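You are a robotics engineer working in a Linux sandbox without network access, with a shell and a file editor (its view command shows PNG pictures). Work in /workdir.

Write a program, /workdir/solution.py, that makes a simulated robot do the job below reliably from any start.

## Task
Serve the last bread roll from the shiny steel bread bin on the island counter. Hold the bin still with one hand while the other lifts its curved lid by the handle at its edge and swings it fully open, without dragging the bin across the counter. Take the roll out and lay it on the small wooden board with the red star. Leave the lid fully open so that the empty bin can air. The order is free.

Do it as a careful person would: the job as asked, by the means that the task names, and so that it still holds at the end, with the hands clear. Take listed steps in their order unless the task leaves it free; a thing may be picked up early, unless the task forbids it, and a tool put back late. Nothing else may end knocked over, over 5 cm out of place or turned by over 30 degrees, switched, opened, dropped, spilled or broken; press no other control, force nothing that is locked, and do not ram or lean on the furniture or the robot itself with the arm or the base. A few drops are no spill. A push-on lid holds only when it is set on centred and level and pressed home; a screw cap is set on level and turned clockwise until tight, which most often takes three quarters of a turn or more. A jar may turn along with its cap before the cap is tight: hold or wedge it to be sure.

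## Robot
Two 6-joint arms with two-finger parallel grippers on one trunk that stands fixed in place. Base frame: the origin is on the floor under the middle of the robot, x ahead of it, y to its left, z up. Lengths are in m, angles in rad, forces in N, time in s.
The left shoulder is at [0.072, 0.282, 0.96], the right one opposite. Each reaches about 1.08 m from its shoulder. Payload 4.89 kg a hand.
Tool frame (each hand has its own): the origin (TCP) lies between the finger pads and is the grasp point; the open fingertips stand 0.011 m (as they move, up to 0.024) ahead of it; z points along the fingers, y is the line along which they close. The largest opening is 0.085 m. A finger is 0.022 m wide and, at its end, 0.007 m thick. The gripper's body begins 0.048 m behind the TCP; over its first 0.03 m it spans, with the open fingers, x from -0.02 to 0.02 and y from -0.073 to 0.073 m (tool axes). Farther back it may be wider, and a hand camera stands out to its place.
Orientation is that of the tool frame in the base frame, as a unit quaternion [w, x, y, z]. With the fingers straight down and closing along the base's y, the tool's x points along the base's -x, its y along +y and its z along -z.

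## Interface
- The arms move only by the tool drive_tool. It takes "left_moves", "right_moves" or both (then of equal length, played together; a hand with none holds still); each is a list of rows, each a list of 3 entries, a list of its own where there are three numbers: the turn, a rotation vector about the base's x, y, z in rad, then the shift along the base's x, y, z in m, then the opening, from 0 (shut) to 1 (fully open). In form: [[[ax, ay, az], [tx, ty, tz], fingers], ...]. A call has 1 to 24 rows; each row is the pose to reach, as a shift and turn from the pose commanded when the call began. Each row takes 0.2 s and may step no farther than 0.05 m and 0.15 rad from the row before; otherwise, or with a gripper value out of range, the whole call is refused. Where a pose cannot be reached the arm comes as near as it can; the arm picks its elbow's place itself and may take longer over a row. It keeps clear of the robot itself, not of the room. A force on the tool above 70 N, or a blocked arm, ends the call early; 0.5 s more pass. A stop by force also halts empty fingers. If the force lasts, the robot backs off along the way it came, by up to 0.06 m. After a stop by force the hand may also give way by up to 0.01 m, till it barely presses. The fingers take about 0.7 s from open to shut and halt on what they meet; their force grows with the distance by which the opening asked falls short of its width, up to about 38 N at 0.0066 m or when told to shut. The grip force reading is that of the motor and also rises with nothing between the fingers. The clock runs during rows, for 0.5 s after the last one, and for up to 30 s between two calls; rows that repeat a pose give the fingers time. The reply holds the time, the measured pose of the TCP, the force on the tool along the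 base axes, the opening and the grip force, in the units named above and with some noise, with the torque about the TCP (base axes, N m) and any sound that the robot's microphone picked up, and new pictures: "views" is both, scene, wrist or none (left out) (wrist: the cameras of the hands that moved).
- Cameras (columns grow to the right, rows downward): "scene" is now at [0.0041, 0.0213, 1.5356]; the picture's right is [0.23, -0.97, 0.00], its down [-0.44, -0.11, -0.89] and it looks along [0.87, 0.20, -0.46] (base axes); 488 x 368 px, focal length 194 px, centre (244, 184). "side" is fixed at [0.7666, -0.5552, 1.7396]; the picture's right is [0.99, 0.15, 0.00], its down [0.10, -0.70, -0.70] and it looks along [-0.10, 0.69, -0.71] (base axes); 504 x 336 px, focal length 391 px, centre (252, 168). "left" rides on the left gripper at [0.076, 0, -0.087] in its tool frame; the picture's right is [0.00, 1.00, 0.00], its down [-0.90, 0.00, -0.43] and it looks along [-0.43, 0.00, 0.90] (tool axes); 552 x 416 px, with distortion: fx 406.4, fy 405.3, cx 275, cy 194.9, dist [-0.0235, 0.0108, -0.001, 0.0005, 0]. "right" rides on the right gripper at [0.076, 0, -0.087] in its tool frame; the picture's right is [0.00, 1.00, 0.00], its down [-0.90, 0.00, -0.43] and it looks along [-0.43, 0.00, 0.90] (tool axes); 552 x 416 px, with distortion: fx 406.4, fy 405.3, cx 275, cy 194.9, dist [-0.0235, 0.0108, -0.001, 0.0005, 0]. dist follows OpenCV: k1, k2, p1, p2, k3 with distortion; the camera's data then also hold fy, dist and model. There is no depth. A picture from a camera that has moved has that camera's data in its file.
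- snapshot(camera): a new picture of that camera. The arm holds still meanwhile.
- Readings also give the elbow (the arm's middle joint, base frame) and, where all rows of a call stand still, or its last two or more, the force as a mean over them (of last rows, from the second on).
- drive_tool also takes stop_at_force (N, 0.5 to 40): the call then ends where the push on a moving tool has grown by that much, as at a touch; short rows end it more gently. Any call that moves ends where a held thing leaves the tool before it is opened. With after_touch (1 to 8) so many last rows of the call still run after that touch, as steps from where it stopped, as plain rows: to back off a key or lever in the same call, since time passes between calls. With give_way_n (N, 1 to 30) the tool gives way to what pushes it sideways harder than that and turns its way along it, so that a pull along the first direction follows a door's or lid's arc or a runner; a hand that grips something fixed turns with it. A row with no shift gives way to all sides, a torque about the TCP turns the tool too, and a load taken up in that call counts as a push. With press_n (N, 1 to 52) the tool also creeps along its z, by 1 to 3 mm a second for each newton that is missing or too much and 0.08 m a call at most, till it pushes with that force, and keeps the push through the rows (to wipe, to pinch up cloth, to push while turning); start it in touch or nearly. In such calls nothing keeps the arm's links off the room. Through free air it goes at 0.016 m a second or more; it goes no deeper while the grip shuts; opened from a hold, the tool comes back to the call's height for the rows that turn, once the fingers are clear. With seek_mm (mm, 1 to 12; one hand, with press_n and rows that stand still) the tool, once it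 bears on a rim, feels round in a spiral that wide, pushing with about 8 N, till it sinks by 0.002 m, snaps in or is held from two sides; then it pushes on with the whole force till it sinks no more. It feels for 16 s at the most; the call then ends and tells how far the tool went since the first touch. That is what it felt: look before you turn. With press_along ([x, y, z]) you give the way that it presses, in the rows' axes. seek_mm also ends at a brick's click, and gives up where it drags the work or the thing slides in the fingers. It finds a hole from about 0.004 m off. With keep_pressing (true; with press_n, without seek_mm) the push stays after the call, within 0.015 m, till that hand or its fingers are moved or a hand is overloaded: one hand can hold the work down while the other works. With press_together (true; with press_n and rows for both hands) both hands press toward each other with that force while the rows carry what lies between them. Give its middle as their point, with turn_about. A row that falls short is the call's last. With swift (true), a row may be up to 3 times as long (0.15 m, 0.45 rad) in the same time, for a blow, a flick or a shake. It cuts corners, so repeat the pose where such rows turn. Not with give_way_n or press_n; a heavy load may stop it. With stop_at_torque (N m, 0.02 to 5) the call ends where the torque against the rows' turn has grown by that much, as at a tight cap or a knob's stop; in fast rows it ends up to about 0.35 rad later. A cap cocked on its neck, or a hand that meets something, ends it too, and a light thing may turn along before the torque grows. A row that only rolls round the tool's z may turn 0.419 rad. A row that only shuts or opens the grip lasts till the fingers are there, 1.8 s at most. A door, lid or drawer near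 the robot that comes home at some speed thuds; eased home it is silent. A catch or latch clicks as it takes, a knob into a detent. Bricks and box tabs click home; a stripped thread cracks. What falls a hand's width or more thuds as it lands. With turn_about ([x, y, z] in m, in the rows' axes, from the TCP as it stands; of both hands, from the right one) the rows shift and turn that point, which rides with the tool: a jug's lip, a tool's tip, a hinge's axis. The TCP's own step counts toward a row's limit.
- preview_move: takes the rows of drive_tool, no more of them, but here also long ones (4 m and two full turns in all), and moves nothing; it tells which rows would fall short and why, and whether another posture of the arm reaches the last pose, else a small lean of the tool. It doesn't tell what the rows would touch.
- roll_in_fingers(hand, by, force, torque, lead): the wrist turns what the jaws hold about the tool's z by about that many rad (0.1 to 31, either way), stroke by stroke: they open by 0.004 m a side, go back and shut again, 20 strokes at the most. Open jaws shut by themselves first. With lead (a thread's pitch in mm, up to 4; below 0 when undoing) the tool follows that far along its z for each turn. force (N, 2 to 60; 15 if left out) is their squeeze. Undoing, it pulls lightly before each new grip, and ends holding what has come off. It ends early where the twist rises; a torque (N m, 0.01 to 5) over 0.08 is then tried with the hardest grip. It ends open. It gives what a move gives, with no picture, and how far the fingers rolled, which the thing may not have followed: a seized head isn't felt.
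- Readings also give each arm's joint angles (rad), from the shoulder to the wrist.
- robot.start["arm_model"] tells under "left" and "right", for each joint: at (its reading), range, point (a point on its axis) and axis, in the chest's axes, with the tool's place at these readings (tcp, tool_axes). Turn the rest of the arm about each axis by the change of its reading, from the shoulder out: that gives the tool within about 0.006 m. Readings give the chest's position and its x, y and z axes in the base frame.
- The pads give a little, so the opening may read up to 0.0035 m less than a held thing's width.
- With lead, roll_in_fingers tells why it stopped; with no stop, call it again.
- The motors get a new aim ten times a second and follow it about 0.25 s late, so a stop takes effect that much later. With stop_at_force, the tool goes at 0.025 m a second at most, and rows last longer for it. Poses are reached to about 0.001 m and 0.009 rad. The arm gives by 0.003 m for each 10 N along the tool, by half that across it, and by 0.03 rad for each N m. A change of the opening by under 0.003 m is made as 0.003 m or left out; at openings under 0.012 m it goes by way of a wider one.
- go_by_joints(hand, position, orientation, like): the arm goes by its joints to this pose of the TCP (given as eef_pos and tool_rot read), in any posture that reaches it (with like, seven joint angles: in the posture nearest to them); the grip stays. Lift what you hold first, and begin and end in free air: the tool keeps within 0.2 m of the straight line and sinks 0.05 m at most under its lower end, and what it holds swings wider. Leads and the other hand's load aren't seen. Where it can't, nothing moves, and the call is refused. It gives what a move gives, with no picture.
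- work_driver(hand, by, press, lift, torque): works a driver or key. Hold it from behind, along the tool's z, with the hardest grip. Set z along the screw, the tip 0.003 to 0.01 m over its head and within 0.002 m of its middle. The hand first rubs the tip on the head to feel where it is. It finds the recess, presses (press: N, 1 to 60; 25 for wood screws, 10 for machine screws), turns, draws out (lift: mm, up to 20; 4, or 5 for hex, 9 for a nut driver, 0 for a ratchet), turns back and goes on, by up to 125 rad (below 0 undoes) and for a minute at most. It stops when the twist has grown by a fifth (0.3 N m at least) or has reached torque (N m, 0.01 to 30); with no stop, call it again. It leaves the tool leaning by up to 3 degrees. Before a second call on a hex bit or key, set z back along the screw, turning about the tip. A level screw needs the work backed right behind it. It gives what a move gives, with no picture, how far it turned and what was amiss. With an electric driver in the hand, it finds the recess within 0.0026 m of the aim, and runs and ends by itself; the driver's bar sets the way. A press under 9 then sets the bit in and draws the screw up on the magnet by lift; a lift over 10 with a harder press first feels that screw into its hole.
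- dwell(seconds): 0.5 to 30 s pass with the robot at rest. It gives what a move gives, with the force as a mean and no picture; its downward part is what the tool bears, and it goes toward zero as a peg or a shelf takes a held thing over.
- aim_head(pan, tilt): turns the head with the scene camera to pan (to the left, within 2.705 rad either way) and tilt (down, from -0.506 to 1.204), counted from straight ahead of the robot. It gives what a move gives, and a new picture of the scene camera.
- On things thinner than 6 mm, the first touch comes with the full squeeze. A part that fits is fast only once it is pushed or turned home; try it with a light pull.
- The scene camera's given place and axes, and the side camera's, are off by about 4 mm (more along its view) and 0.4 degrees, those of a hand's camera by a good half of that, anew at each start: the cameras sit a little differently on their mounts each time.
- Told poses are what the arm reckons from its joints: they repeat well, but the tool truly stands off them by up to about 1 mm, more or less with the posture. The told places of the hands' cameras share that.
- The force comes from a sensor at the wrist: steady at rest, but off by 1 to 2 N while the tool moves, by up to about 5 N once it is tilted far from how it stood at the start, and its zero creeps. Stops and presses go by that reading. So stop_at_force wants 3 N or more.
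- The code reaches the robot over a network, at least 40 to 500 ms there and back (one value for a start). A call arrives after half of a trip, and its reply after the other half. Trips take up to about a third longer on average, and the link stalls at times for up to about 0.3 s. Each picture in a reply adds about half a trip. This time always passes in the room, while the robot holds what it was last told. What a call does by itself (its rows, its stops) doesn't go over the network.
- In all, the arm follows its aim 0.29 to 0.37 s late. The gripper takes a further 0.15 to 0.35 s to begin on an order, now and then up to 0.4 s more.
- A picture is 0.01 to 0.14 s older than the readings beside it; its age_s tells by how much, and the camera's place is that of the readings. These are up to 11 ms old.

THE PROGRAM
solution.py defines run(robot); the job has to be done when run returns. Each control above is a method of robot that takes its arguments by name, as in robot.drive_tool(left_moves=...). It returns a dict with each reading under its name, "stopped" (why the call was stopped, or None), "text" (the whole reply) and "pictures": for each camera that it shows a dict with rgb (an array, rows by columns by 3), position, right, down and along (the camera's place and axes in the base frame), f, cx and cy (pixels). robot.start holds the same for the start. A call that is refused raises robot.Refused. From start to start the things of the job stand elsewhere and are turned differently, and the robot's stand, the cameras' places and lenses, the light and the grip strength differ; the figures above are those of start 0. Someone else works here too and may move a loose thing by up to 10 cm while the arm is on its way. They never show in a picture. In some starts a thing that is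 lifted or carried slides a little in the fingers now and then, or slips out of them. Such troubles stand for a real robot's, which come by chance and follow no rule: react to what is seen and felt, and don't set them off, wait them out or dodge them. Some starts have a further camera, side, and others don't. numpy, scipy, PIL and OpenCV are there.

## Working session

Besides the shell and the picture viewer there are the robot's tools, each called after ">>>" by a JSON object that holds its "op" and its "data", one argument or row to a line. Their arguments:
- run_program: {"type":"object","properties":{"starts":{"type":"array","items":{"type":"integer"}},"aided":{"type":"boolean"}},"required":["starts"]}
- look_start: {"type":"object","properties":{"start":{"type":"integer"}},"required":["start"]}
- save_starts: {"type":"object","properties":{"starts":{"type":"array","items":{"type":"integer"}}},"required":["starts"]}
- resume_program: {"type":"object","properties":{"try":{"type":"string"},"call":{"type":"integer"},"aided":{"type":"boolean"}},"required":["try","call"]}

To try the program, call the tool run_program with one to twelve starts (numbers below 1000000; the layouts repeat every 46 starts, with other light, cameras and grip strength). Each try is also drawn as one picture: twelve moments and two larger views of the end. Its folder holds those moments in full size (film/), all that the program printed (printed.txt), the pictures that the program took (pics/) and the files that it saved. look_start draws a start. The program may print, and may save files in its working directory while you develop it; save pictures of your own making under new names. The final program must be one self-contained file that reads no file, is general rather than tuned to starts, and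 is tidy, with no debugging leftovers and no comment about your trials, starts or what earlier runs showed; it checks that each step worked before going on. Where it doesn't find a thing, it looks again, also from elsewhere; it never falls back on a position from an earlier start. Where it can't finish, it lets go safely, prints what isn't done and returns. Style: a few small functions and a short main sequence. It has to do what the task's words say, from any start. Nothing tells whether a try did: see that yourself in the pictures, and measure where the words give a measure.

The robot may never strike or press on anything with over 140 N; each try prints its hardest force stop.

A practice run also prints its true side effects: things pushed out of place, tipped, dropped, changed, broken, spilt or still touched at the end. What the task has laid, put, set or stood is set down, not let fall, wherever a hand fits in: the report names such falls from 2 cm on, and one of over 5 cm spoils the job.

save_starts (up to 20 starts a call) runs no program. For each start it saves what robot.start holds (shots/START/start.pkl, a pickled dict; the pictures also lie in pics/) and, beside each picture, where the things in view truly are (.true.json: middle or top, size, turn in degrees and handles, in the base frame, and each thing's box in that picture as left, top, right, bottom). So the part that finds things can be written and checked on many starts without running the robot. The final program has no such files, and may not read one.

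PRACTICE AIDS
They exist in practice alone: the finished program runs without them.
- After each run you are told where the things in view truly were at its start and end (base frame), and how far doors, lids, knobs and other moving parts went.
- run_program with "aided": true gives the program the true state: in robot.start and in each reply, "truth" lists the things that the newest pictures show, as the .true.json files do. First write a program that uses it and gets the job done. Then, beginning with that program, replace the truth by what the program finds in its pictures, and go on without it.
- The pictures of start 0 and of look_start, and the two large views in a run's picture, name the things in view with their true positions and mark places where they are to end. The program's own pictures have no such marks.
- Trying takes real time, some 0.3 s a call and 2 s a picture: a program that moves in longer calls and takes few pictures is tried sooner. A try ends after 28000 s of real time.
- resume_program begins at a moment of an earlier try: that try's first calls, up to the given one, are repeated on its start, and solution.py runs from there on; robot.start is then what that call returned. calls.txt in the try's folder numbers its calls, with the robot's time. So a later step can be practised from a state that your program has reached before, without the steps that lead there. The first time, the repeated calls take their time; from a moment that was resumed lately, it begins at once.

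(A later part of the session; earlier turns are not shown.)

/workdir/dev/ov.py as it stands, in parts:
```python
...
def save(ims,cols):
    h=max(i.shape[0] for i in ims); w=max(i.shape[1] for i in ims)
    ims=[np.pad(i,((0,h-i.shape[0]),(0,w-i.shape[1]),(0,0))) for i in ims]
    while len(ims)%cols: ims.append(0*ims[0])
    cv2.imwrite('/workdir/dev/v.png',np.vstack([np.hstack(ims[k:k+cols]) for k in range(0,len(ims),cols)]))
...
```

View /workdir/runs/057_start13818/film.png

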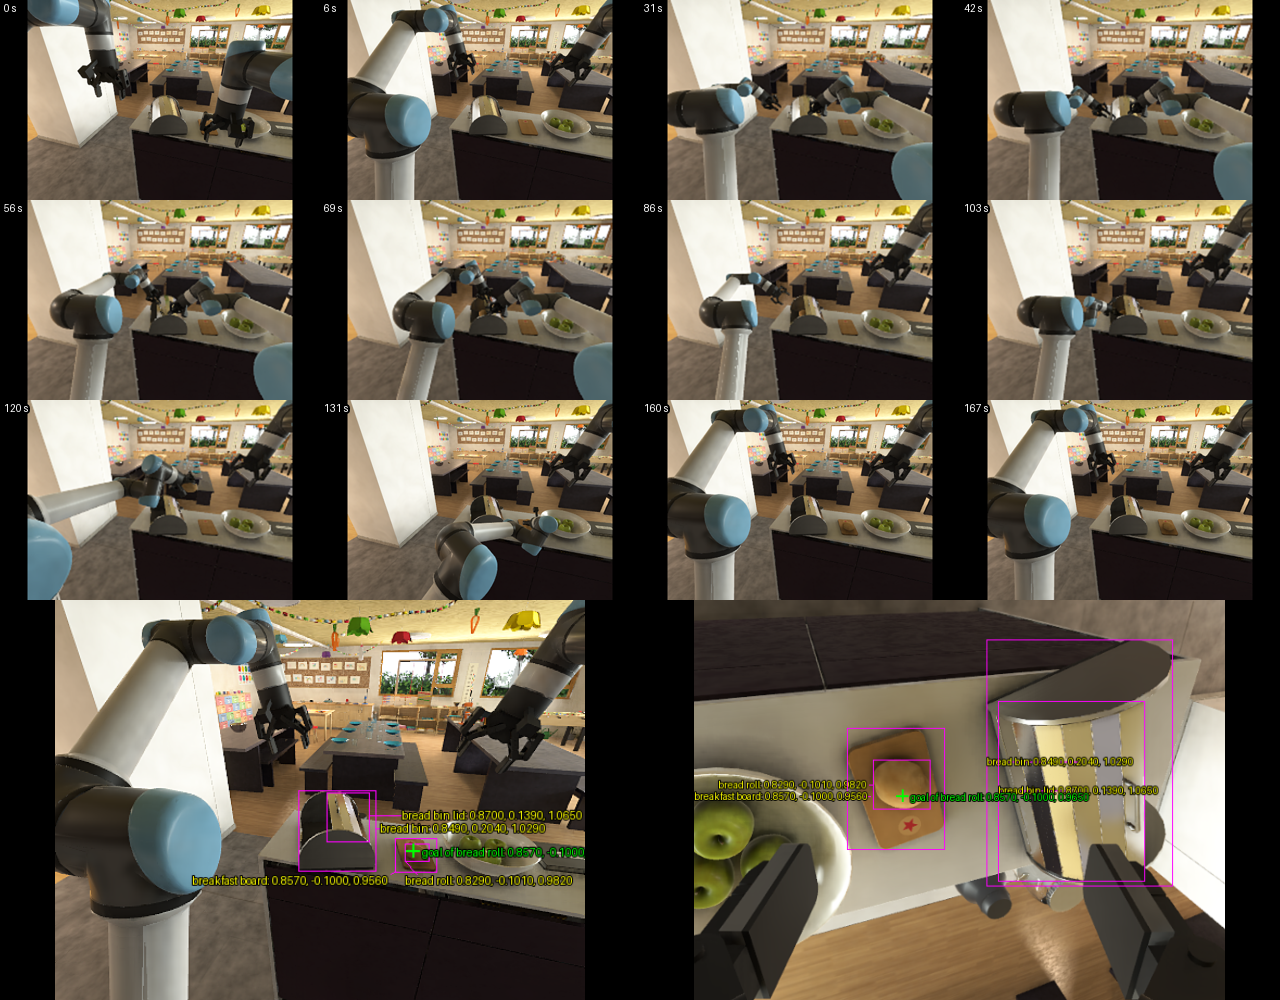

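View /workdir/runs/057_start13829/film.png

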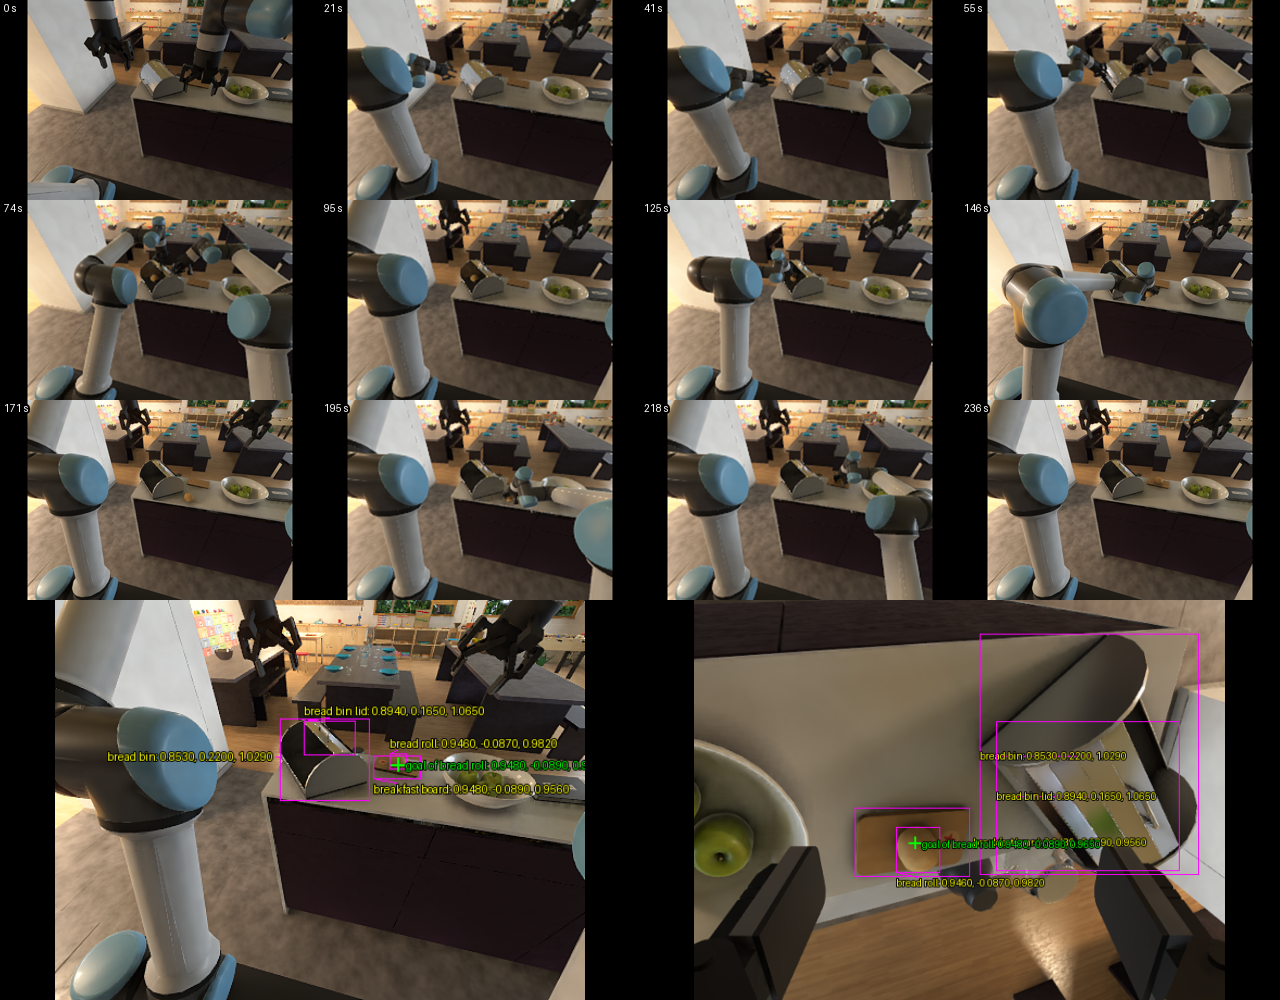

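>>> {"op": "run_program", "data": {
  "starts": [13834,13835,13836,13837,13839,13840,13841,13842,13844,13822,13830,13843]
}}

```text
start 13834: the program ran to its end; ended at 158 s after 79 calls; force stops 0; side effects: none; picture: runs/058_start13834/film.png
truly, at the start (base frame, m): bread bin middle [0.914, 0.219, 1.029], turned -109.0 degrees; bread bin lid middle [0.843, 0.243, 1.06], turned to -0.0 degrees (shut 0.0, open 82.0); breakfast board middle [0.851, -0.126, 0.956], turned -121.0 degrees
truly, at the end (base frame, m): bread bin middle [0.914, 0.219, 1.029], turned -109.0 degrees; bread bin lid middle [0.979, 0.197, 1.065], turned to 82.0 degrees (shut 0.0, open 82.0); bread roll middle [0.852, -0.123, 0.982]; breakfast board middle [0.851, -0.126, 0.956], turned -121.0 degrees
truly, parts that move: bread bin lid turns from 0 (shut) to 82 (open) degrees: -0 at the start, -0 to 82 on the way, 82 at the end; tin cupboard top drawer slides from 0 (shut) to 225 (open) mm: 0 at the start, 0 to 0 on the way, 0 at the end; salad cupboard top drawer slides from 0 (shut) to 225 (open) mm: 0 at the start, 0 to 0 on the way, 0 at the end
Done: the roll lies on the board and the lid is fully open.

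start 13835: the program ran to its end; ended at 174 s after 78 calls; force stops 0; side effects: none; picture: runs/058_start13835/film.png
truly, at the start (base frame, m): bread bin middle [0.833, 0.146, 1.029], turned -83.0 degrees; bread bin lid middle [0.759, 0.137, 1.06], turned to -0.0 degrees (shut 0.0, open 82.0); breakfast board middle [0.806, -0.155, 0.956], turned -102.0 degrees
truly, at the end (base frame, m): bread bin middle [0.833, 0.146, 1.029], turned -83.0 degrees; bread bin lid middle [0.901, 0.155, 1.065], turned to 82.0 degrees (shut 0.0, open 82.0); bread roll middle [0.809, -0.154, 0.982]; breakfast board middle [0.806, -0.155, 0.956], turned -102.0 degrees
truly, parts that move: bread bin lid turns from 0 (shut) to 82 (open) degrees: -0 at the start, -0 to 82 on the way, 82 at the end; tin cupboard top drawer slides from 0 (shut) to 225 (open) mm: 0 at the start, 0 to 0 on the way, 0 at the end
Done: the roll lies on the board and the lid is fully open.

start 13836: the program ran to its end; ended at 169 s after 80 calls; force stops 0; side effects: none; picture: runs/058_start13836/film.png
truly, at the start (base frame, m): bread bin middle [0.91, 0.236, 1.029], turned -103.0 degrees; bread bin lid middle [0.837, 0.253, 1.06], turned to -0.0 degrees (shut 0.0, open 82.0); breakfast board middle [0.847, -0.076, 0.956], turned 79.0 degrees
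truly, at the end (base frame, m): bread bin middle [0.91, 0.236, 1.029], turned -103.0 degrees; bread bin lid middle [0.977, 0.221, 1.065], turned to 82.0 degrees (shut 0.0, open 82.0); bread roll middle [0.852, -0.076, 0.982]; breakfast board middle [0.847, -0.076, 0.956], turned 79.0 degrees
truly, parts that move: bread bin lid turns from 0 (shut) to 82 (open) degrees: -0 at the start, -0 to 82 on the way, 82 at the end; tin cupboard top drawer slides from 0 (shut) to 225 (open) mm: 0 at the start, 0 to 0 on the way, 0 at the end
Done: the roll lies on the board and the lid is fully open.

start 13837: the program ran to its end; ended at 162 s after 81 calls; force stops 0; side effects: none; picture: runs/058_start13837/film.png
truly, at the start (base frame, m): bread bin middle [0.86, 0.2, 1.029], turned -90.0 degrees; bread bin lid middle [0.785, 0.2, 1.06], turned to -0.0 degrees (shut 0.0, open 82.0); breakfast board middle [0.705, -0.069, 0.956], turned -76.0 degrees
truly, at the end (base frame, m): bread bin middle [0.86, 0.2, 1.029], turned -90.0 degrees; bread bin lid middle [0.929, 0.2, 1.065], turned to 82.0 degrees (shut 0.0, open 82.0); bread roll middle [0.71, -0.064, 0.982]; breakfast board middle [0.705, -0.069, 0.956], turned -76.0 degrees; apple middle [0.743, -0.33, 0.988], turned 90.0 degrees; apple middle [0.813, -0.289, 0.988], turned 140.0 degrees; fruit bowl middle [0.79, -0.33, 0.993], turned 90.0 degrees
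truly, parts that move: bread bin lid turns from 0 (shut) to 82 (open) degrees: -0 at the start, -0 to 82 on the way, 82 at the end; tin cupboard top drawer slides from 0 (shut) to 225 (open) mm: 0 at the start, 0 to 0 on the way, 0 at the end; salad cupboard top drawer slides from 0 (shut) to 225 (open) mm: 0 at the start, 0 to 0 on the way, 0 at the end
Done: the roll lies on the board and the lid is fully open.

start 13839: the program ran to its end; ended at 175 s after 77 calls; force stops 0; side effects: none; picture: runs/058_start13839/film.png
truly, at the start (base frame, m): bread bin middle [0.96, 0.15, 1.029], turned -90.0 degrees; bread bin lid middle [0.885, 0.15, 1.06], turned to -0.0 degrees (shut 0.0, open 82.0); breakfast board middle [0.867, -0.092, 0.956], turned 88.0 degrees
truly, at the end (base frame, m): bread bin middle [0.96, 0.15, 1.029], turned -90.0 degrees; bread bin lid middle [1.029, 0.15, 1.065], turned to 82.0 degrees (shut 0.0, open 82.0); bread roll middle [0.87, -0.089, 0.982]; breakfast board middle [0.867, -0.092, 0.956], turned 88.0 degrees
truly, parts that move: bread bin lid turns from 0 (shut) to 82 (open) degrees: -0 at the start, -0 to 82 on the way, 82 at the end; tin cupboard top drawer slides from 0 (shut) to 225 (open) mm: 0 at the start, 0 to 0 on the way, 0 at the end
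Done: the roll lies on the board and the lid is fully open.

start 13840: the program ran to its end; ended at 157 s after 78 calls; force stops 0; side effects: none; picture: runs/058_start13840/film.png
truly, at the start (base frame, m): bread bin middle [0.853, 0.18, 1.029], turned -81.0 degrees; bread bin lid middle [0.779, 0.168, 1.06], turned to -0.0 degrees (shut 0.0, open 82.0); breakfast board middle [0.844, -0.102, 0.956], turned 101.0 degrees
truly, at the end (base frame, m): bread bin middle [0.853, 0.18, 1.029], turned -81.0 degrees; bread bin lid middle [0.921, 0.191, 1.065], turned to 82.0 degrees (shut 0.0, open 82.0); bread roll middle [0.846, -0.097, 0.982]; breakfast board middle [0.844, -0.102, 0.956], turned 101.0 degrees
truly, parts that move: bread bin lid turns from 0 (shut) to 82 (open) degrees: -0 at the start, -0 to 82 on the way, 82 at the end; tin cupboard top drawer slides from 0 (shut) to 225 (open) mm: 0 at the start, 0 to 0 on the way, 0 at the end
Done: the roll lies on the board and the lid is fully open.

start 13841: the program ran to its end; ended at 170 s after 82 calls; force stops 0; side effects: none; picture: runs/058_start13841/film.png
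truly, at the start (base frame, m): bread bin middle [0.875, 0.174, 1.029], turned -108.0 degrees; bread bin lid middle [0.803, 0.197, 1.06], turned to -0.0 degrees (shut 0.0, open 82.0); breakfast board middle [0.824, -0.193, 0.956], turned 95.0 degrees
truly, at the end (base frame, m): bread bin middle [0.875, 0.174, 1.029], turned -108.0 degrees; bread bin lid middle [0.94, 0.153, 1.065], turned to 82.0 degrees (shut 0.0, open 82.0); bread roll middle [0.81, -0.19, 0.982]; breakfast board middle [0.824, -0.193, 0.956], turned 95.0 degrees
truly, parts that move: bread bin lid turns from 0 (shut) to 82 (open) degrees: -0 at the start, -0 to 82 on the way, 82 at the end; tin cupboard top drawer slides from 0 (shut) to 225 (open) mm: 0 at the start, 0 to 0 on the way, 0 at the end; salad cupboard top drawer slides from 0 (shut) to 225 (open) mm: 0 at the start, 0 to 0 on the way, 0 at the end
Done: the roll lies on the board and the lid is fully open.

start 13842: the program ran to its end; ended at 226 s after 110 calls; force stops 0; side effects: none; picture: runs/058_start13842/film.png
truly, at the start (base frame, m): bread bin middle [0.825, 0.216, 1.029], turned -162.0 degrees; bread bin lid middle [0.802, 0.288, 1.06], turned to -0.0 degrees (shut 0.0, open 82.0); breakfast board middle [0.98, -0.069, 0.956], turned -5.0 degrees
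truly, at the end (base frame, m): bread bin middle [0.825, 0.216, 1.029], turned -162.0 degrees; bread bin lid middle [0.846, 0.15, 1.065], turned to 82.0 degrees (shut 0.0, open 82.0); bread roll middle [0.978, -0.066, 0.982]; breakfast board middle [0.98, -0.069, 0.956], turned -5.0 degrees; apple middle [0.793, -0.33, 0.988], turned 90.0 degrees
truly, parts that move: bread bin lid turns from 0 (shut) to 82 (open) degrees: -0 at the start, -0 to 82 on the way, 82 at the end; tin cupboard top drawer slides from 0 (shut) to 225 (open) mm: 0 at the start, 0 to 0 on the way, 0 at the end
Done: the roll lies on the board and the lid is fully open.

start 13844: the program ran to its end; ended at 163 s after 81 calls; force stops 0; side effects: none; picture: runs/058_start13844/film.png
truly, at the start (base frame, m): bread bin middle [0.91, 0.2, 1.029], turned -90.0 degrees; bread bin lid middle [0.835, 0.2, 1.06], turned to -0.0 degrees (shut 0.0, open 82.0); breakfast board middle [0.805, -0.092, 0.956], turned 84.0 degrees
truly, at the end (base frame, m): bread bin middle [0.91, 0.2, 1.029], turned -90.0 degrees; bread bin lid middle [0.979, 0.2, 1.065], turned to 82.0 degrees (shut 0.0, open 82.0); bread roll middle [0.806, -0.097, 0.982]; breakfast board middle [0.805, -0.092, 0.956], turned 84.0 degrees; apple middle [0.793, -0.33, 0.988], turned 90.0 degrees
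truly, parts that move: bread bin lid turns from 0 (shut) to 82 (open) degrees: -0 at the start, -0 to 82 on the way, 82 at the end; tin cupboard top drawer slides from 0 (shut) to 225 (open) mm: 0 at the start, 0 to 0 on the way, 0 at the end; salad cupboard top drawer slides from 0 (shut) to 225 (open) mm: 0 at the start, 0 to 0 on the way, 0 at the end
Done: the roll lies on the board and the lid is fully open.

start 13822: the program ran to its end; ended at 182 s after 82 calls; force stops 0; side effects: none; picture: runs/058_start13822/film.png
truly, at the start (base frame, m): bread bin middle [0.816, 0.149, 1.029], turned -113.0 degrees; bread bin lid middle [0.747, 0.179, 1.06], turned to -0.0 degrees (shut 0.0, open 82.0); breakfast board middle [0.836, -0.146, 0.956], turned 104.0 degrees
truly, at the end (base frame, m): bread bin middle [0.816, 0.149, 1.029], turned -113.0 degrees; bread bin lid middle [0.879, 0.122, 1.065], turned to 82.0 degrees (shut 0.0, open 82.0); bread roll middle [0.805, -0.157, 0.982]; breakfast board middle [0.836, -0.146, 0.956], turned 104.0 degrees
truly, parts that move: bread bin lid turns from 0 (shut) to 82 (open) degrees: -0 at the start, -0 to 82 on the way, 82 at the end; tin cupboard top drawer slides from 0 (shut) to 225 (open) mm: 0 at the start, 0 to 0 on the way, 0 at the end; salad cupboard top drawer slides from 0 (shut) to 225 (open) mm: 0 at the start, 0 to 0 on the way, 0 at the end
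Done: the roll lies on the board and the lid is fully open.

start 13830: the program ran to its end; ended at 191 s after 81 calls; force stops 0; side effects: none; picture: runs/058_start13830/film.png
truly, at the start (base frame, m): bread bin middle [0.853, 0.215, 1.029], turned -61.0 degrees; bread bin lid middle [0.788, 0.178, 1.06], turned to -0.0 degrees (shut 0.0, open 82.0); breakfast board middle [0.797, -0.15, 0.956], turned 88.0 degrees
truly, at the end (base frame, m): bread bin middle [0.851, 0.216, 1.029], turned -61.0 degrees; bread bin lid middle [0.912, 0.249, 1.065], turned to 82.0 degrees (shut 0.0, open 82.0); bread roll middle [0.797, -0.149, 0.982]; breakfast board middle [0.797, -0.15, 0.956], turned 88.0 degrees
truly, parts that move: bread bin lid turns from 0 (shut) to 82 (open) degrees: -0 at the start, -0 to 82 on the way, 82 at the end; tin cupboard top drawer slides from 0 (shut) to 225 (open) mm: 0 at the start, 0 to 0 on the way, 0 at the end; salad cupboard top drawer slides from 0 (shut) to 225 (open) mm: 0 at the start, 0 to 0 on the way, 0 at the end
Done: the roll lies on the board and the lid is fully open.

start 13843: the program ran to its end; ended at 254 s after 116 calls; force stops 0; side effects: none; picture: runs/058_start13843/film.png
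truly, at the start (base frame, m): bread bin middle [0.841, 0.216, 1.029], turned -117.0 degrees; bread bin lid middle [0.774, 0.251, 1.06], turned to -0.0 degrees (shut 0.0, open 82.0); breakfast board middle [0.918, -0.111, 0.956], turned 148.0 degrees
truly, at the end (base frame, m): bread bin middle [0.841, 0.216, 1.029], turned -118.0 degrees; bread bin lid middle [0.902, 0.184, 1.065], turned to 82.0 degrees (shut 0.0, open 82.0); bread roll middle [0.918, -0.108, 0.982]; breakfast board middle [0.918, -0.111, 0.956], turned 148.0 degrees
truly, parts that move: bread bin lid turns from 0 (shut) to 82 (open) degrees: -0 at the start, -0 to 82 on the way, 82 at the end; tin cupboard top drawer slides from 0 (shut) to 225 (open) mm: 0 at the start, 0 to 0 on the way, 0 at the end; salad cupboard top drawer slides from 0 (shut) to 225 (open) mm: 0 at the start, 0 to 0 on the way, 0 at the end
Done: the roll lies on the board and the lid is fully open.
```

View /workdir/runs/058_start13822/film.png

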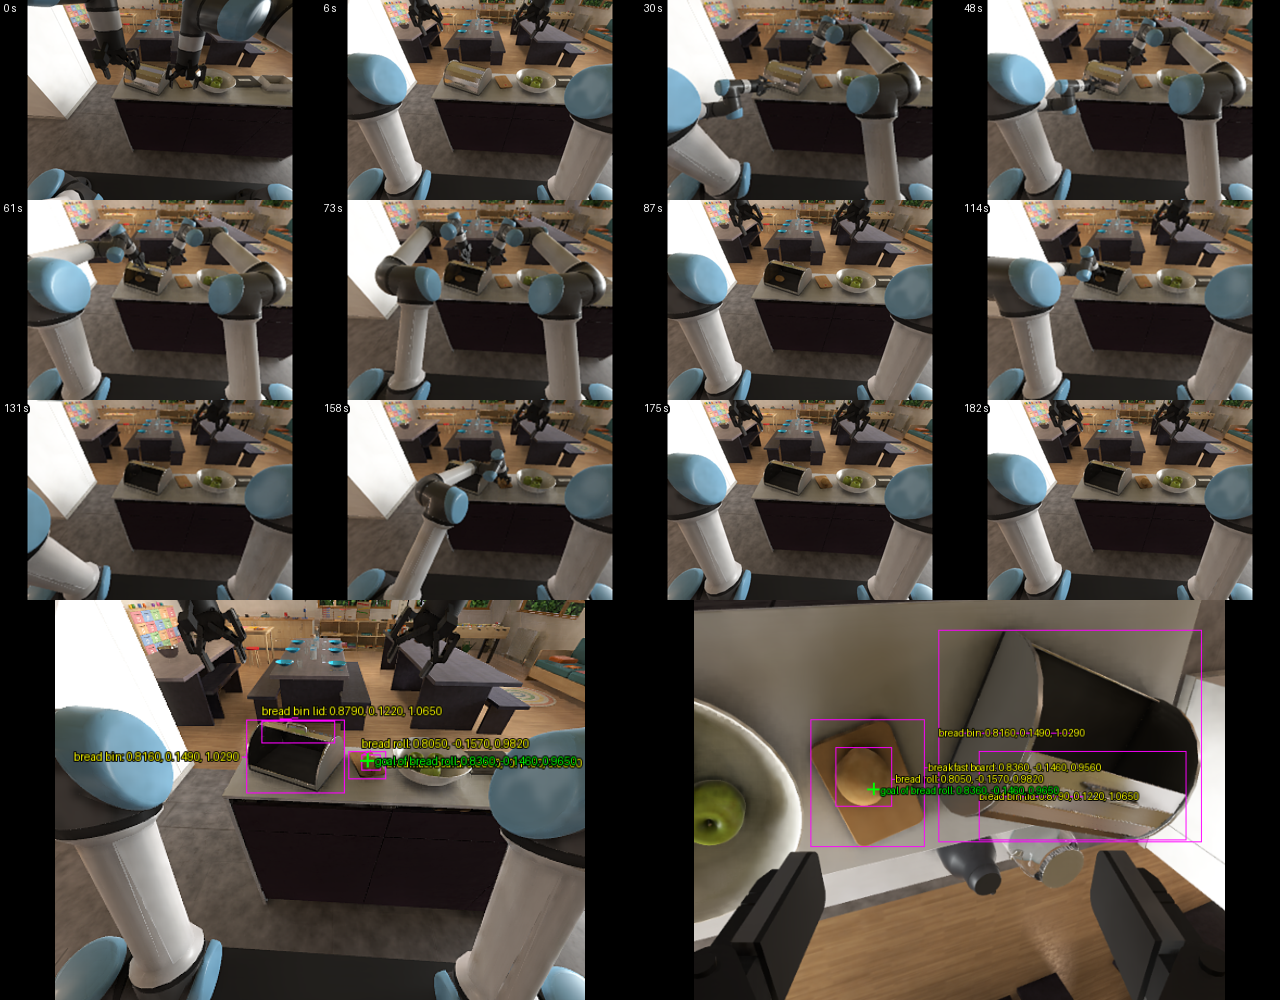

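View /workdir/runs/058_start13843/film.png

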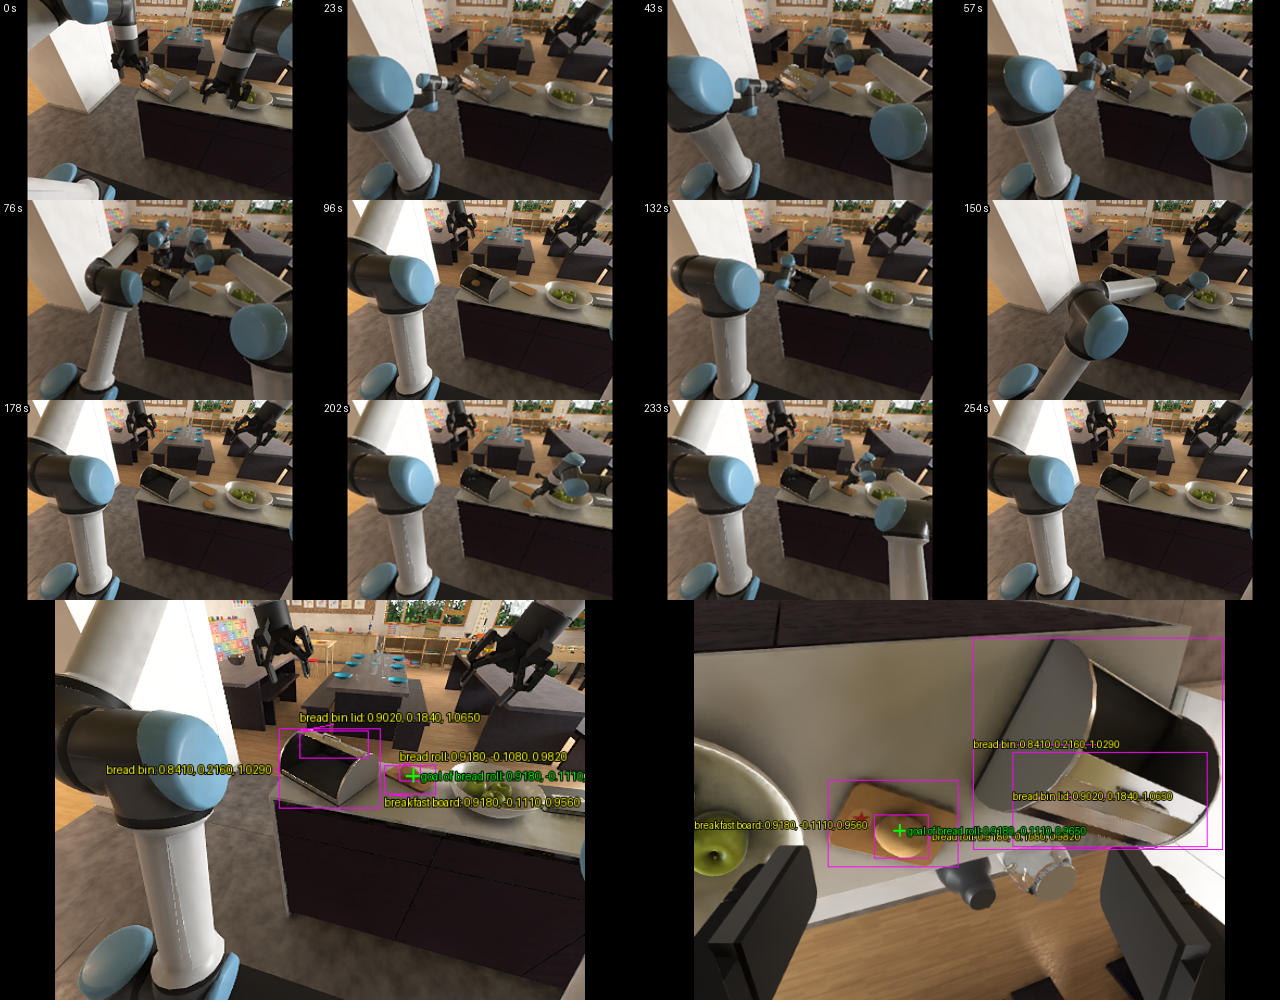

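```bash
cd /workdir; cmp solution.py dev/final_v3.py && echo same; grep -nE "open\(|truth|np\.load|imread|pickle|dbg" solution.py; for d in runs/055_* runs/057_* runs/058_*; do echo "$d $(grep -c . $d/calls.txt) presses=$(grep -c press_n $d/calls.txt) $(tail -1 $d/printed.txt)"; done
```

```text
same
runs/055_start9200 82 presses=0 Done: the roll lies on the board and the lid is fully open.
runs/055_start9202 104 presses=0 Done: the roll lies on the board and the lid is fully open.
runs/055_start9203 77 presses=0 Done: the roll lies on the board and the lid is fully open.
runs/055_start9204 80 presses=0 Done: the roll lies on the board and the lid is fully open.
runs/055_start9205 86 presses=0 Done: the roll lies on the board and the lid is fully open.
runs/055_start9206 78 presses=0 Done: the roll lies on the board and the lid is fully open.
runs/055_start9207 78 presses=0 Done: the roll lies on the board and the lid is fully open.
runs/055_start9208 77 presses=0 Done: the roll lies on the board and the lid is fully open.
runs/055_start9211 79 presses=0 Done: the roll lies on the board and the lid is fully open.
runs/055_start9212 82 presses=0 Done: the roll lies on the board and the lid is fully open.
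runs/055_start9215 84 presses=0 Done: the roll lies on the board and the lid is fully open.
runs/055_start9216 79 presses=0 Done: the roll lies on the board and the lid is fully open.
runs/057_start13817 110 presses=0 Done: the roll lies on the board and the lid is fully open.
runs/057_start13818 80 presses=0 Done: the roll lies on the board and the lid is fully open.
runs/057_start13819 83 presses=0 Done: the roll lies on the board and the lid is fully open.
runs/057_start13820 81 presses=0 Done: the roll lies on the board and the lid is fully open.
runs/057_start13823 79 presses=0 Done: the roll lies on the board and the lid is fully open.
runs/057_start13824 79 presses=0 Done: the roll lies on the board and the lid is fully open.
runs/057_start13826 110 presses=0 Done: the roll lies on the board and the lid is fully open.
runs/057_start13827 80 presses=0 Done: the roll lies on the board and the lid is fully open.
runs/057_start13828 81 presses=0 Done: the roll lies on the board and the lid is fully open.
runs/057_start13829 114 presses=0 Done: the roll lies on the board and the lid is fully open.
runs/057_start13832 80 presses=0 Done: the roll lies on the board and the lid is fully open.
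runs/057_start13833 79 presses=0 Done: the roll lies on the board and the lid is fully open.
runs/058_start13822 82 presses=0 Done: the roll lies on the board and the lid is fully open.
runs/058_start13830 81 presses=0 Done: the roll lies on the board and the lid is fully open.
runs/058_start13834 79 presses=0 Done: the roll lies on the board and the lid is fully open.
runs/058_start13835 78 presses=0 Done: the roll lies on the board and the lid is fully open.
runs/058_start13836 80 presses=0 Done: the roll lies on the board and the lid is fully open.
runs/058_start13837 81 presses=0 Done: the roll lies on the board and the lid is fully open.
runs/058_start13839 77 presses=0 Done: the roll lies on the board and the lid is fully open.
runs/058_start13840 78 presses=0 Done: the roll lies on the board and the lid is fully open.
runs/058_start13841 82 presses=0 Done: the roll lies on the board and the lid is fully open.
runs/058_start13842 110 presses=0 Done: the roll lies on the board and the lid is fully open.
runs/058_start13843 116 presses=0 Done: the roll lies on the board and the lid is fully open.
runs/058_start13844 81 presses=0 Done: the roll lies on the board and the lid is fully open.
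```

```bash
cd /workdir; sed -n 1,200p runs/057_start13817/calls.txt | cut -c1-170 | sed -n 18,100p; python3 - <<'E'
from PIL import Image
ims=[Image.open(f'runs/{r}/film.png').crop((0,200,1280,600)) for r in ('057_start13817','057_start13826','058_start13842')]
o=Image.new('RGB',(1280,1200))
for i,m in enumerate(ims): o.paste(m,(0,400*i))
o.save('/tmp/three.png')
E
```

```text
18 39.3 s drive_tool
19 40.4 s dwell
20 45.8 s drive_tool
21 48.0 s drive_tool
22 49.4 s drive_tool
23 53.1 s drive_tool
24 54.4 s drive_tool
25 55.8 s drive_tool
26 59.6 s drive_tool
27 61.4 s drive_tool
28 62.8 s drive_tool
29 66.3 s drive_tool
30 68.2 s drive_tool
31 69.5 s drive_tool
32 72.3 s drive_tool
33 73.7 s drive_tool
34 75.0 s drive_tool
35 76.6 s drive_tool
36 82.2 s drive_tool
37 83.9 s drive_tool
38 86.7 s drive_tool
39 86.8 s snapshot
40 87.0 s snapshot
41 87.2 s snapshot
42 87.3 s snapshot
43 92.2 s drive_tool
44 92.3 s snapshot
45 110.7 s drive_tool
46 113.8 s drive_tool
47 116.6 s drive_tool
48 116.7 s snapshot
49 119.3 s drive_tool
50 121.1 s drive_tool
51 122.7 s drive_tool
52 124.5 s drive_tool
53 126.2 s drive_tool
54 127.3 s dwell
55 133.4 s drive_tool
56 135.8 s drive_tool
57 136.9 s dwell
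58 137.0 s snapshot
59 137.2 s snapshot
60 137.3 s snapshot
61 137.5 s snapshot
62 141.0 s drive_tool
63 142.1 s dwell
64 147.6 s drive_tool
65 149.3 s drive_tool
66 150.4 s dwell
67 152.0 s drive_tool
68 153.9 s drive_tool
69 160.2 s drive_tool
70 162.2 s drive_tool
71 162.3 s snapshot
72 162.4 s snapshot
73 162.6 s snapshot
74 162.8 s snapshot
75 166.4 s drive_tool
76 166.5 s snapshot
77 174.7 s drive_tool
78 178.1 s drive_tool
79 180.8 s drive_tool
80 180.9 s snapshot
81 183.6 s drive_tool
82 185.3 s drive_tool
83 186.9 s drive_tool
84 188.7 s drive_tool
85 190.4 s drive_tool
86 191.5 s dwell
87 194.3 s drive_tool
88 195.4 s dwell
89 195.5 s snapshot
90 195.7 s snapshot
91 195.8 s snapshot
92 196.0 s snapshot
93 199.6 s drive_tool
94 200.7 s dwell
95 205.8 s drive_tool
96 206.9 s dwell
97 209.4 s drive_tool
98 211.3 s drive_tool
99 214.5 s drive_tool
100 214.6 s snapshot
```

View /tmp/three.png

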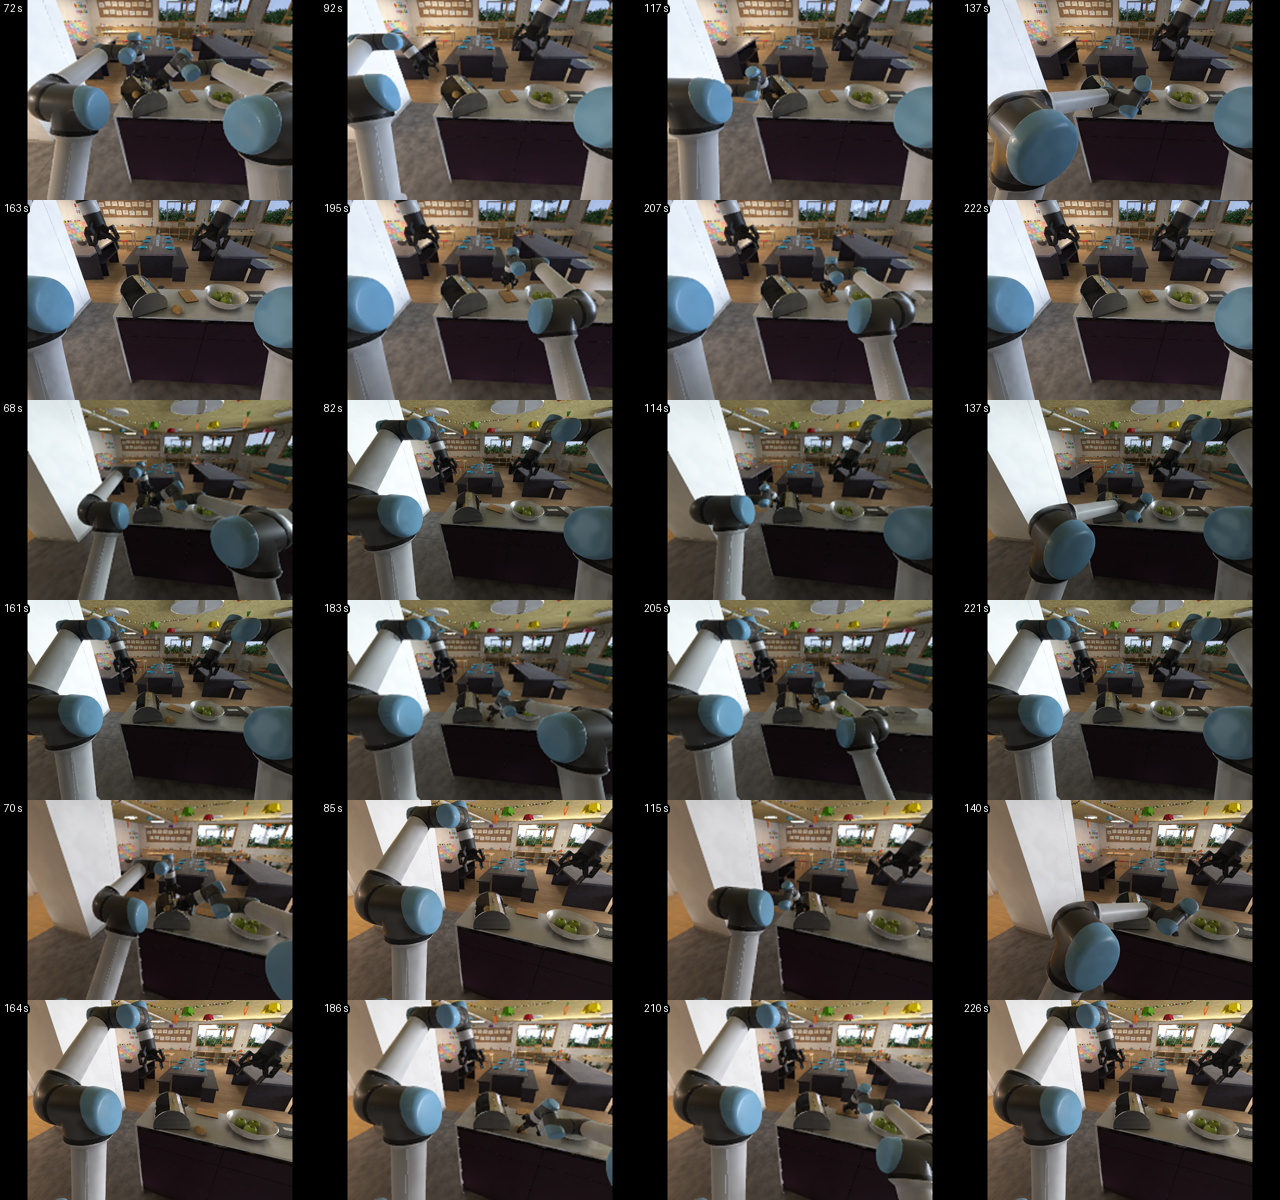

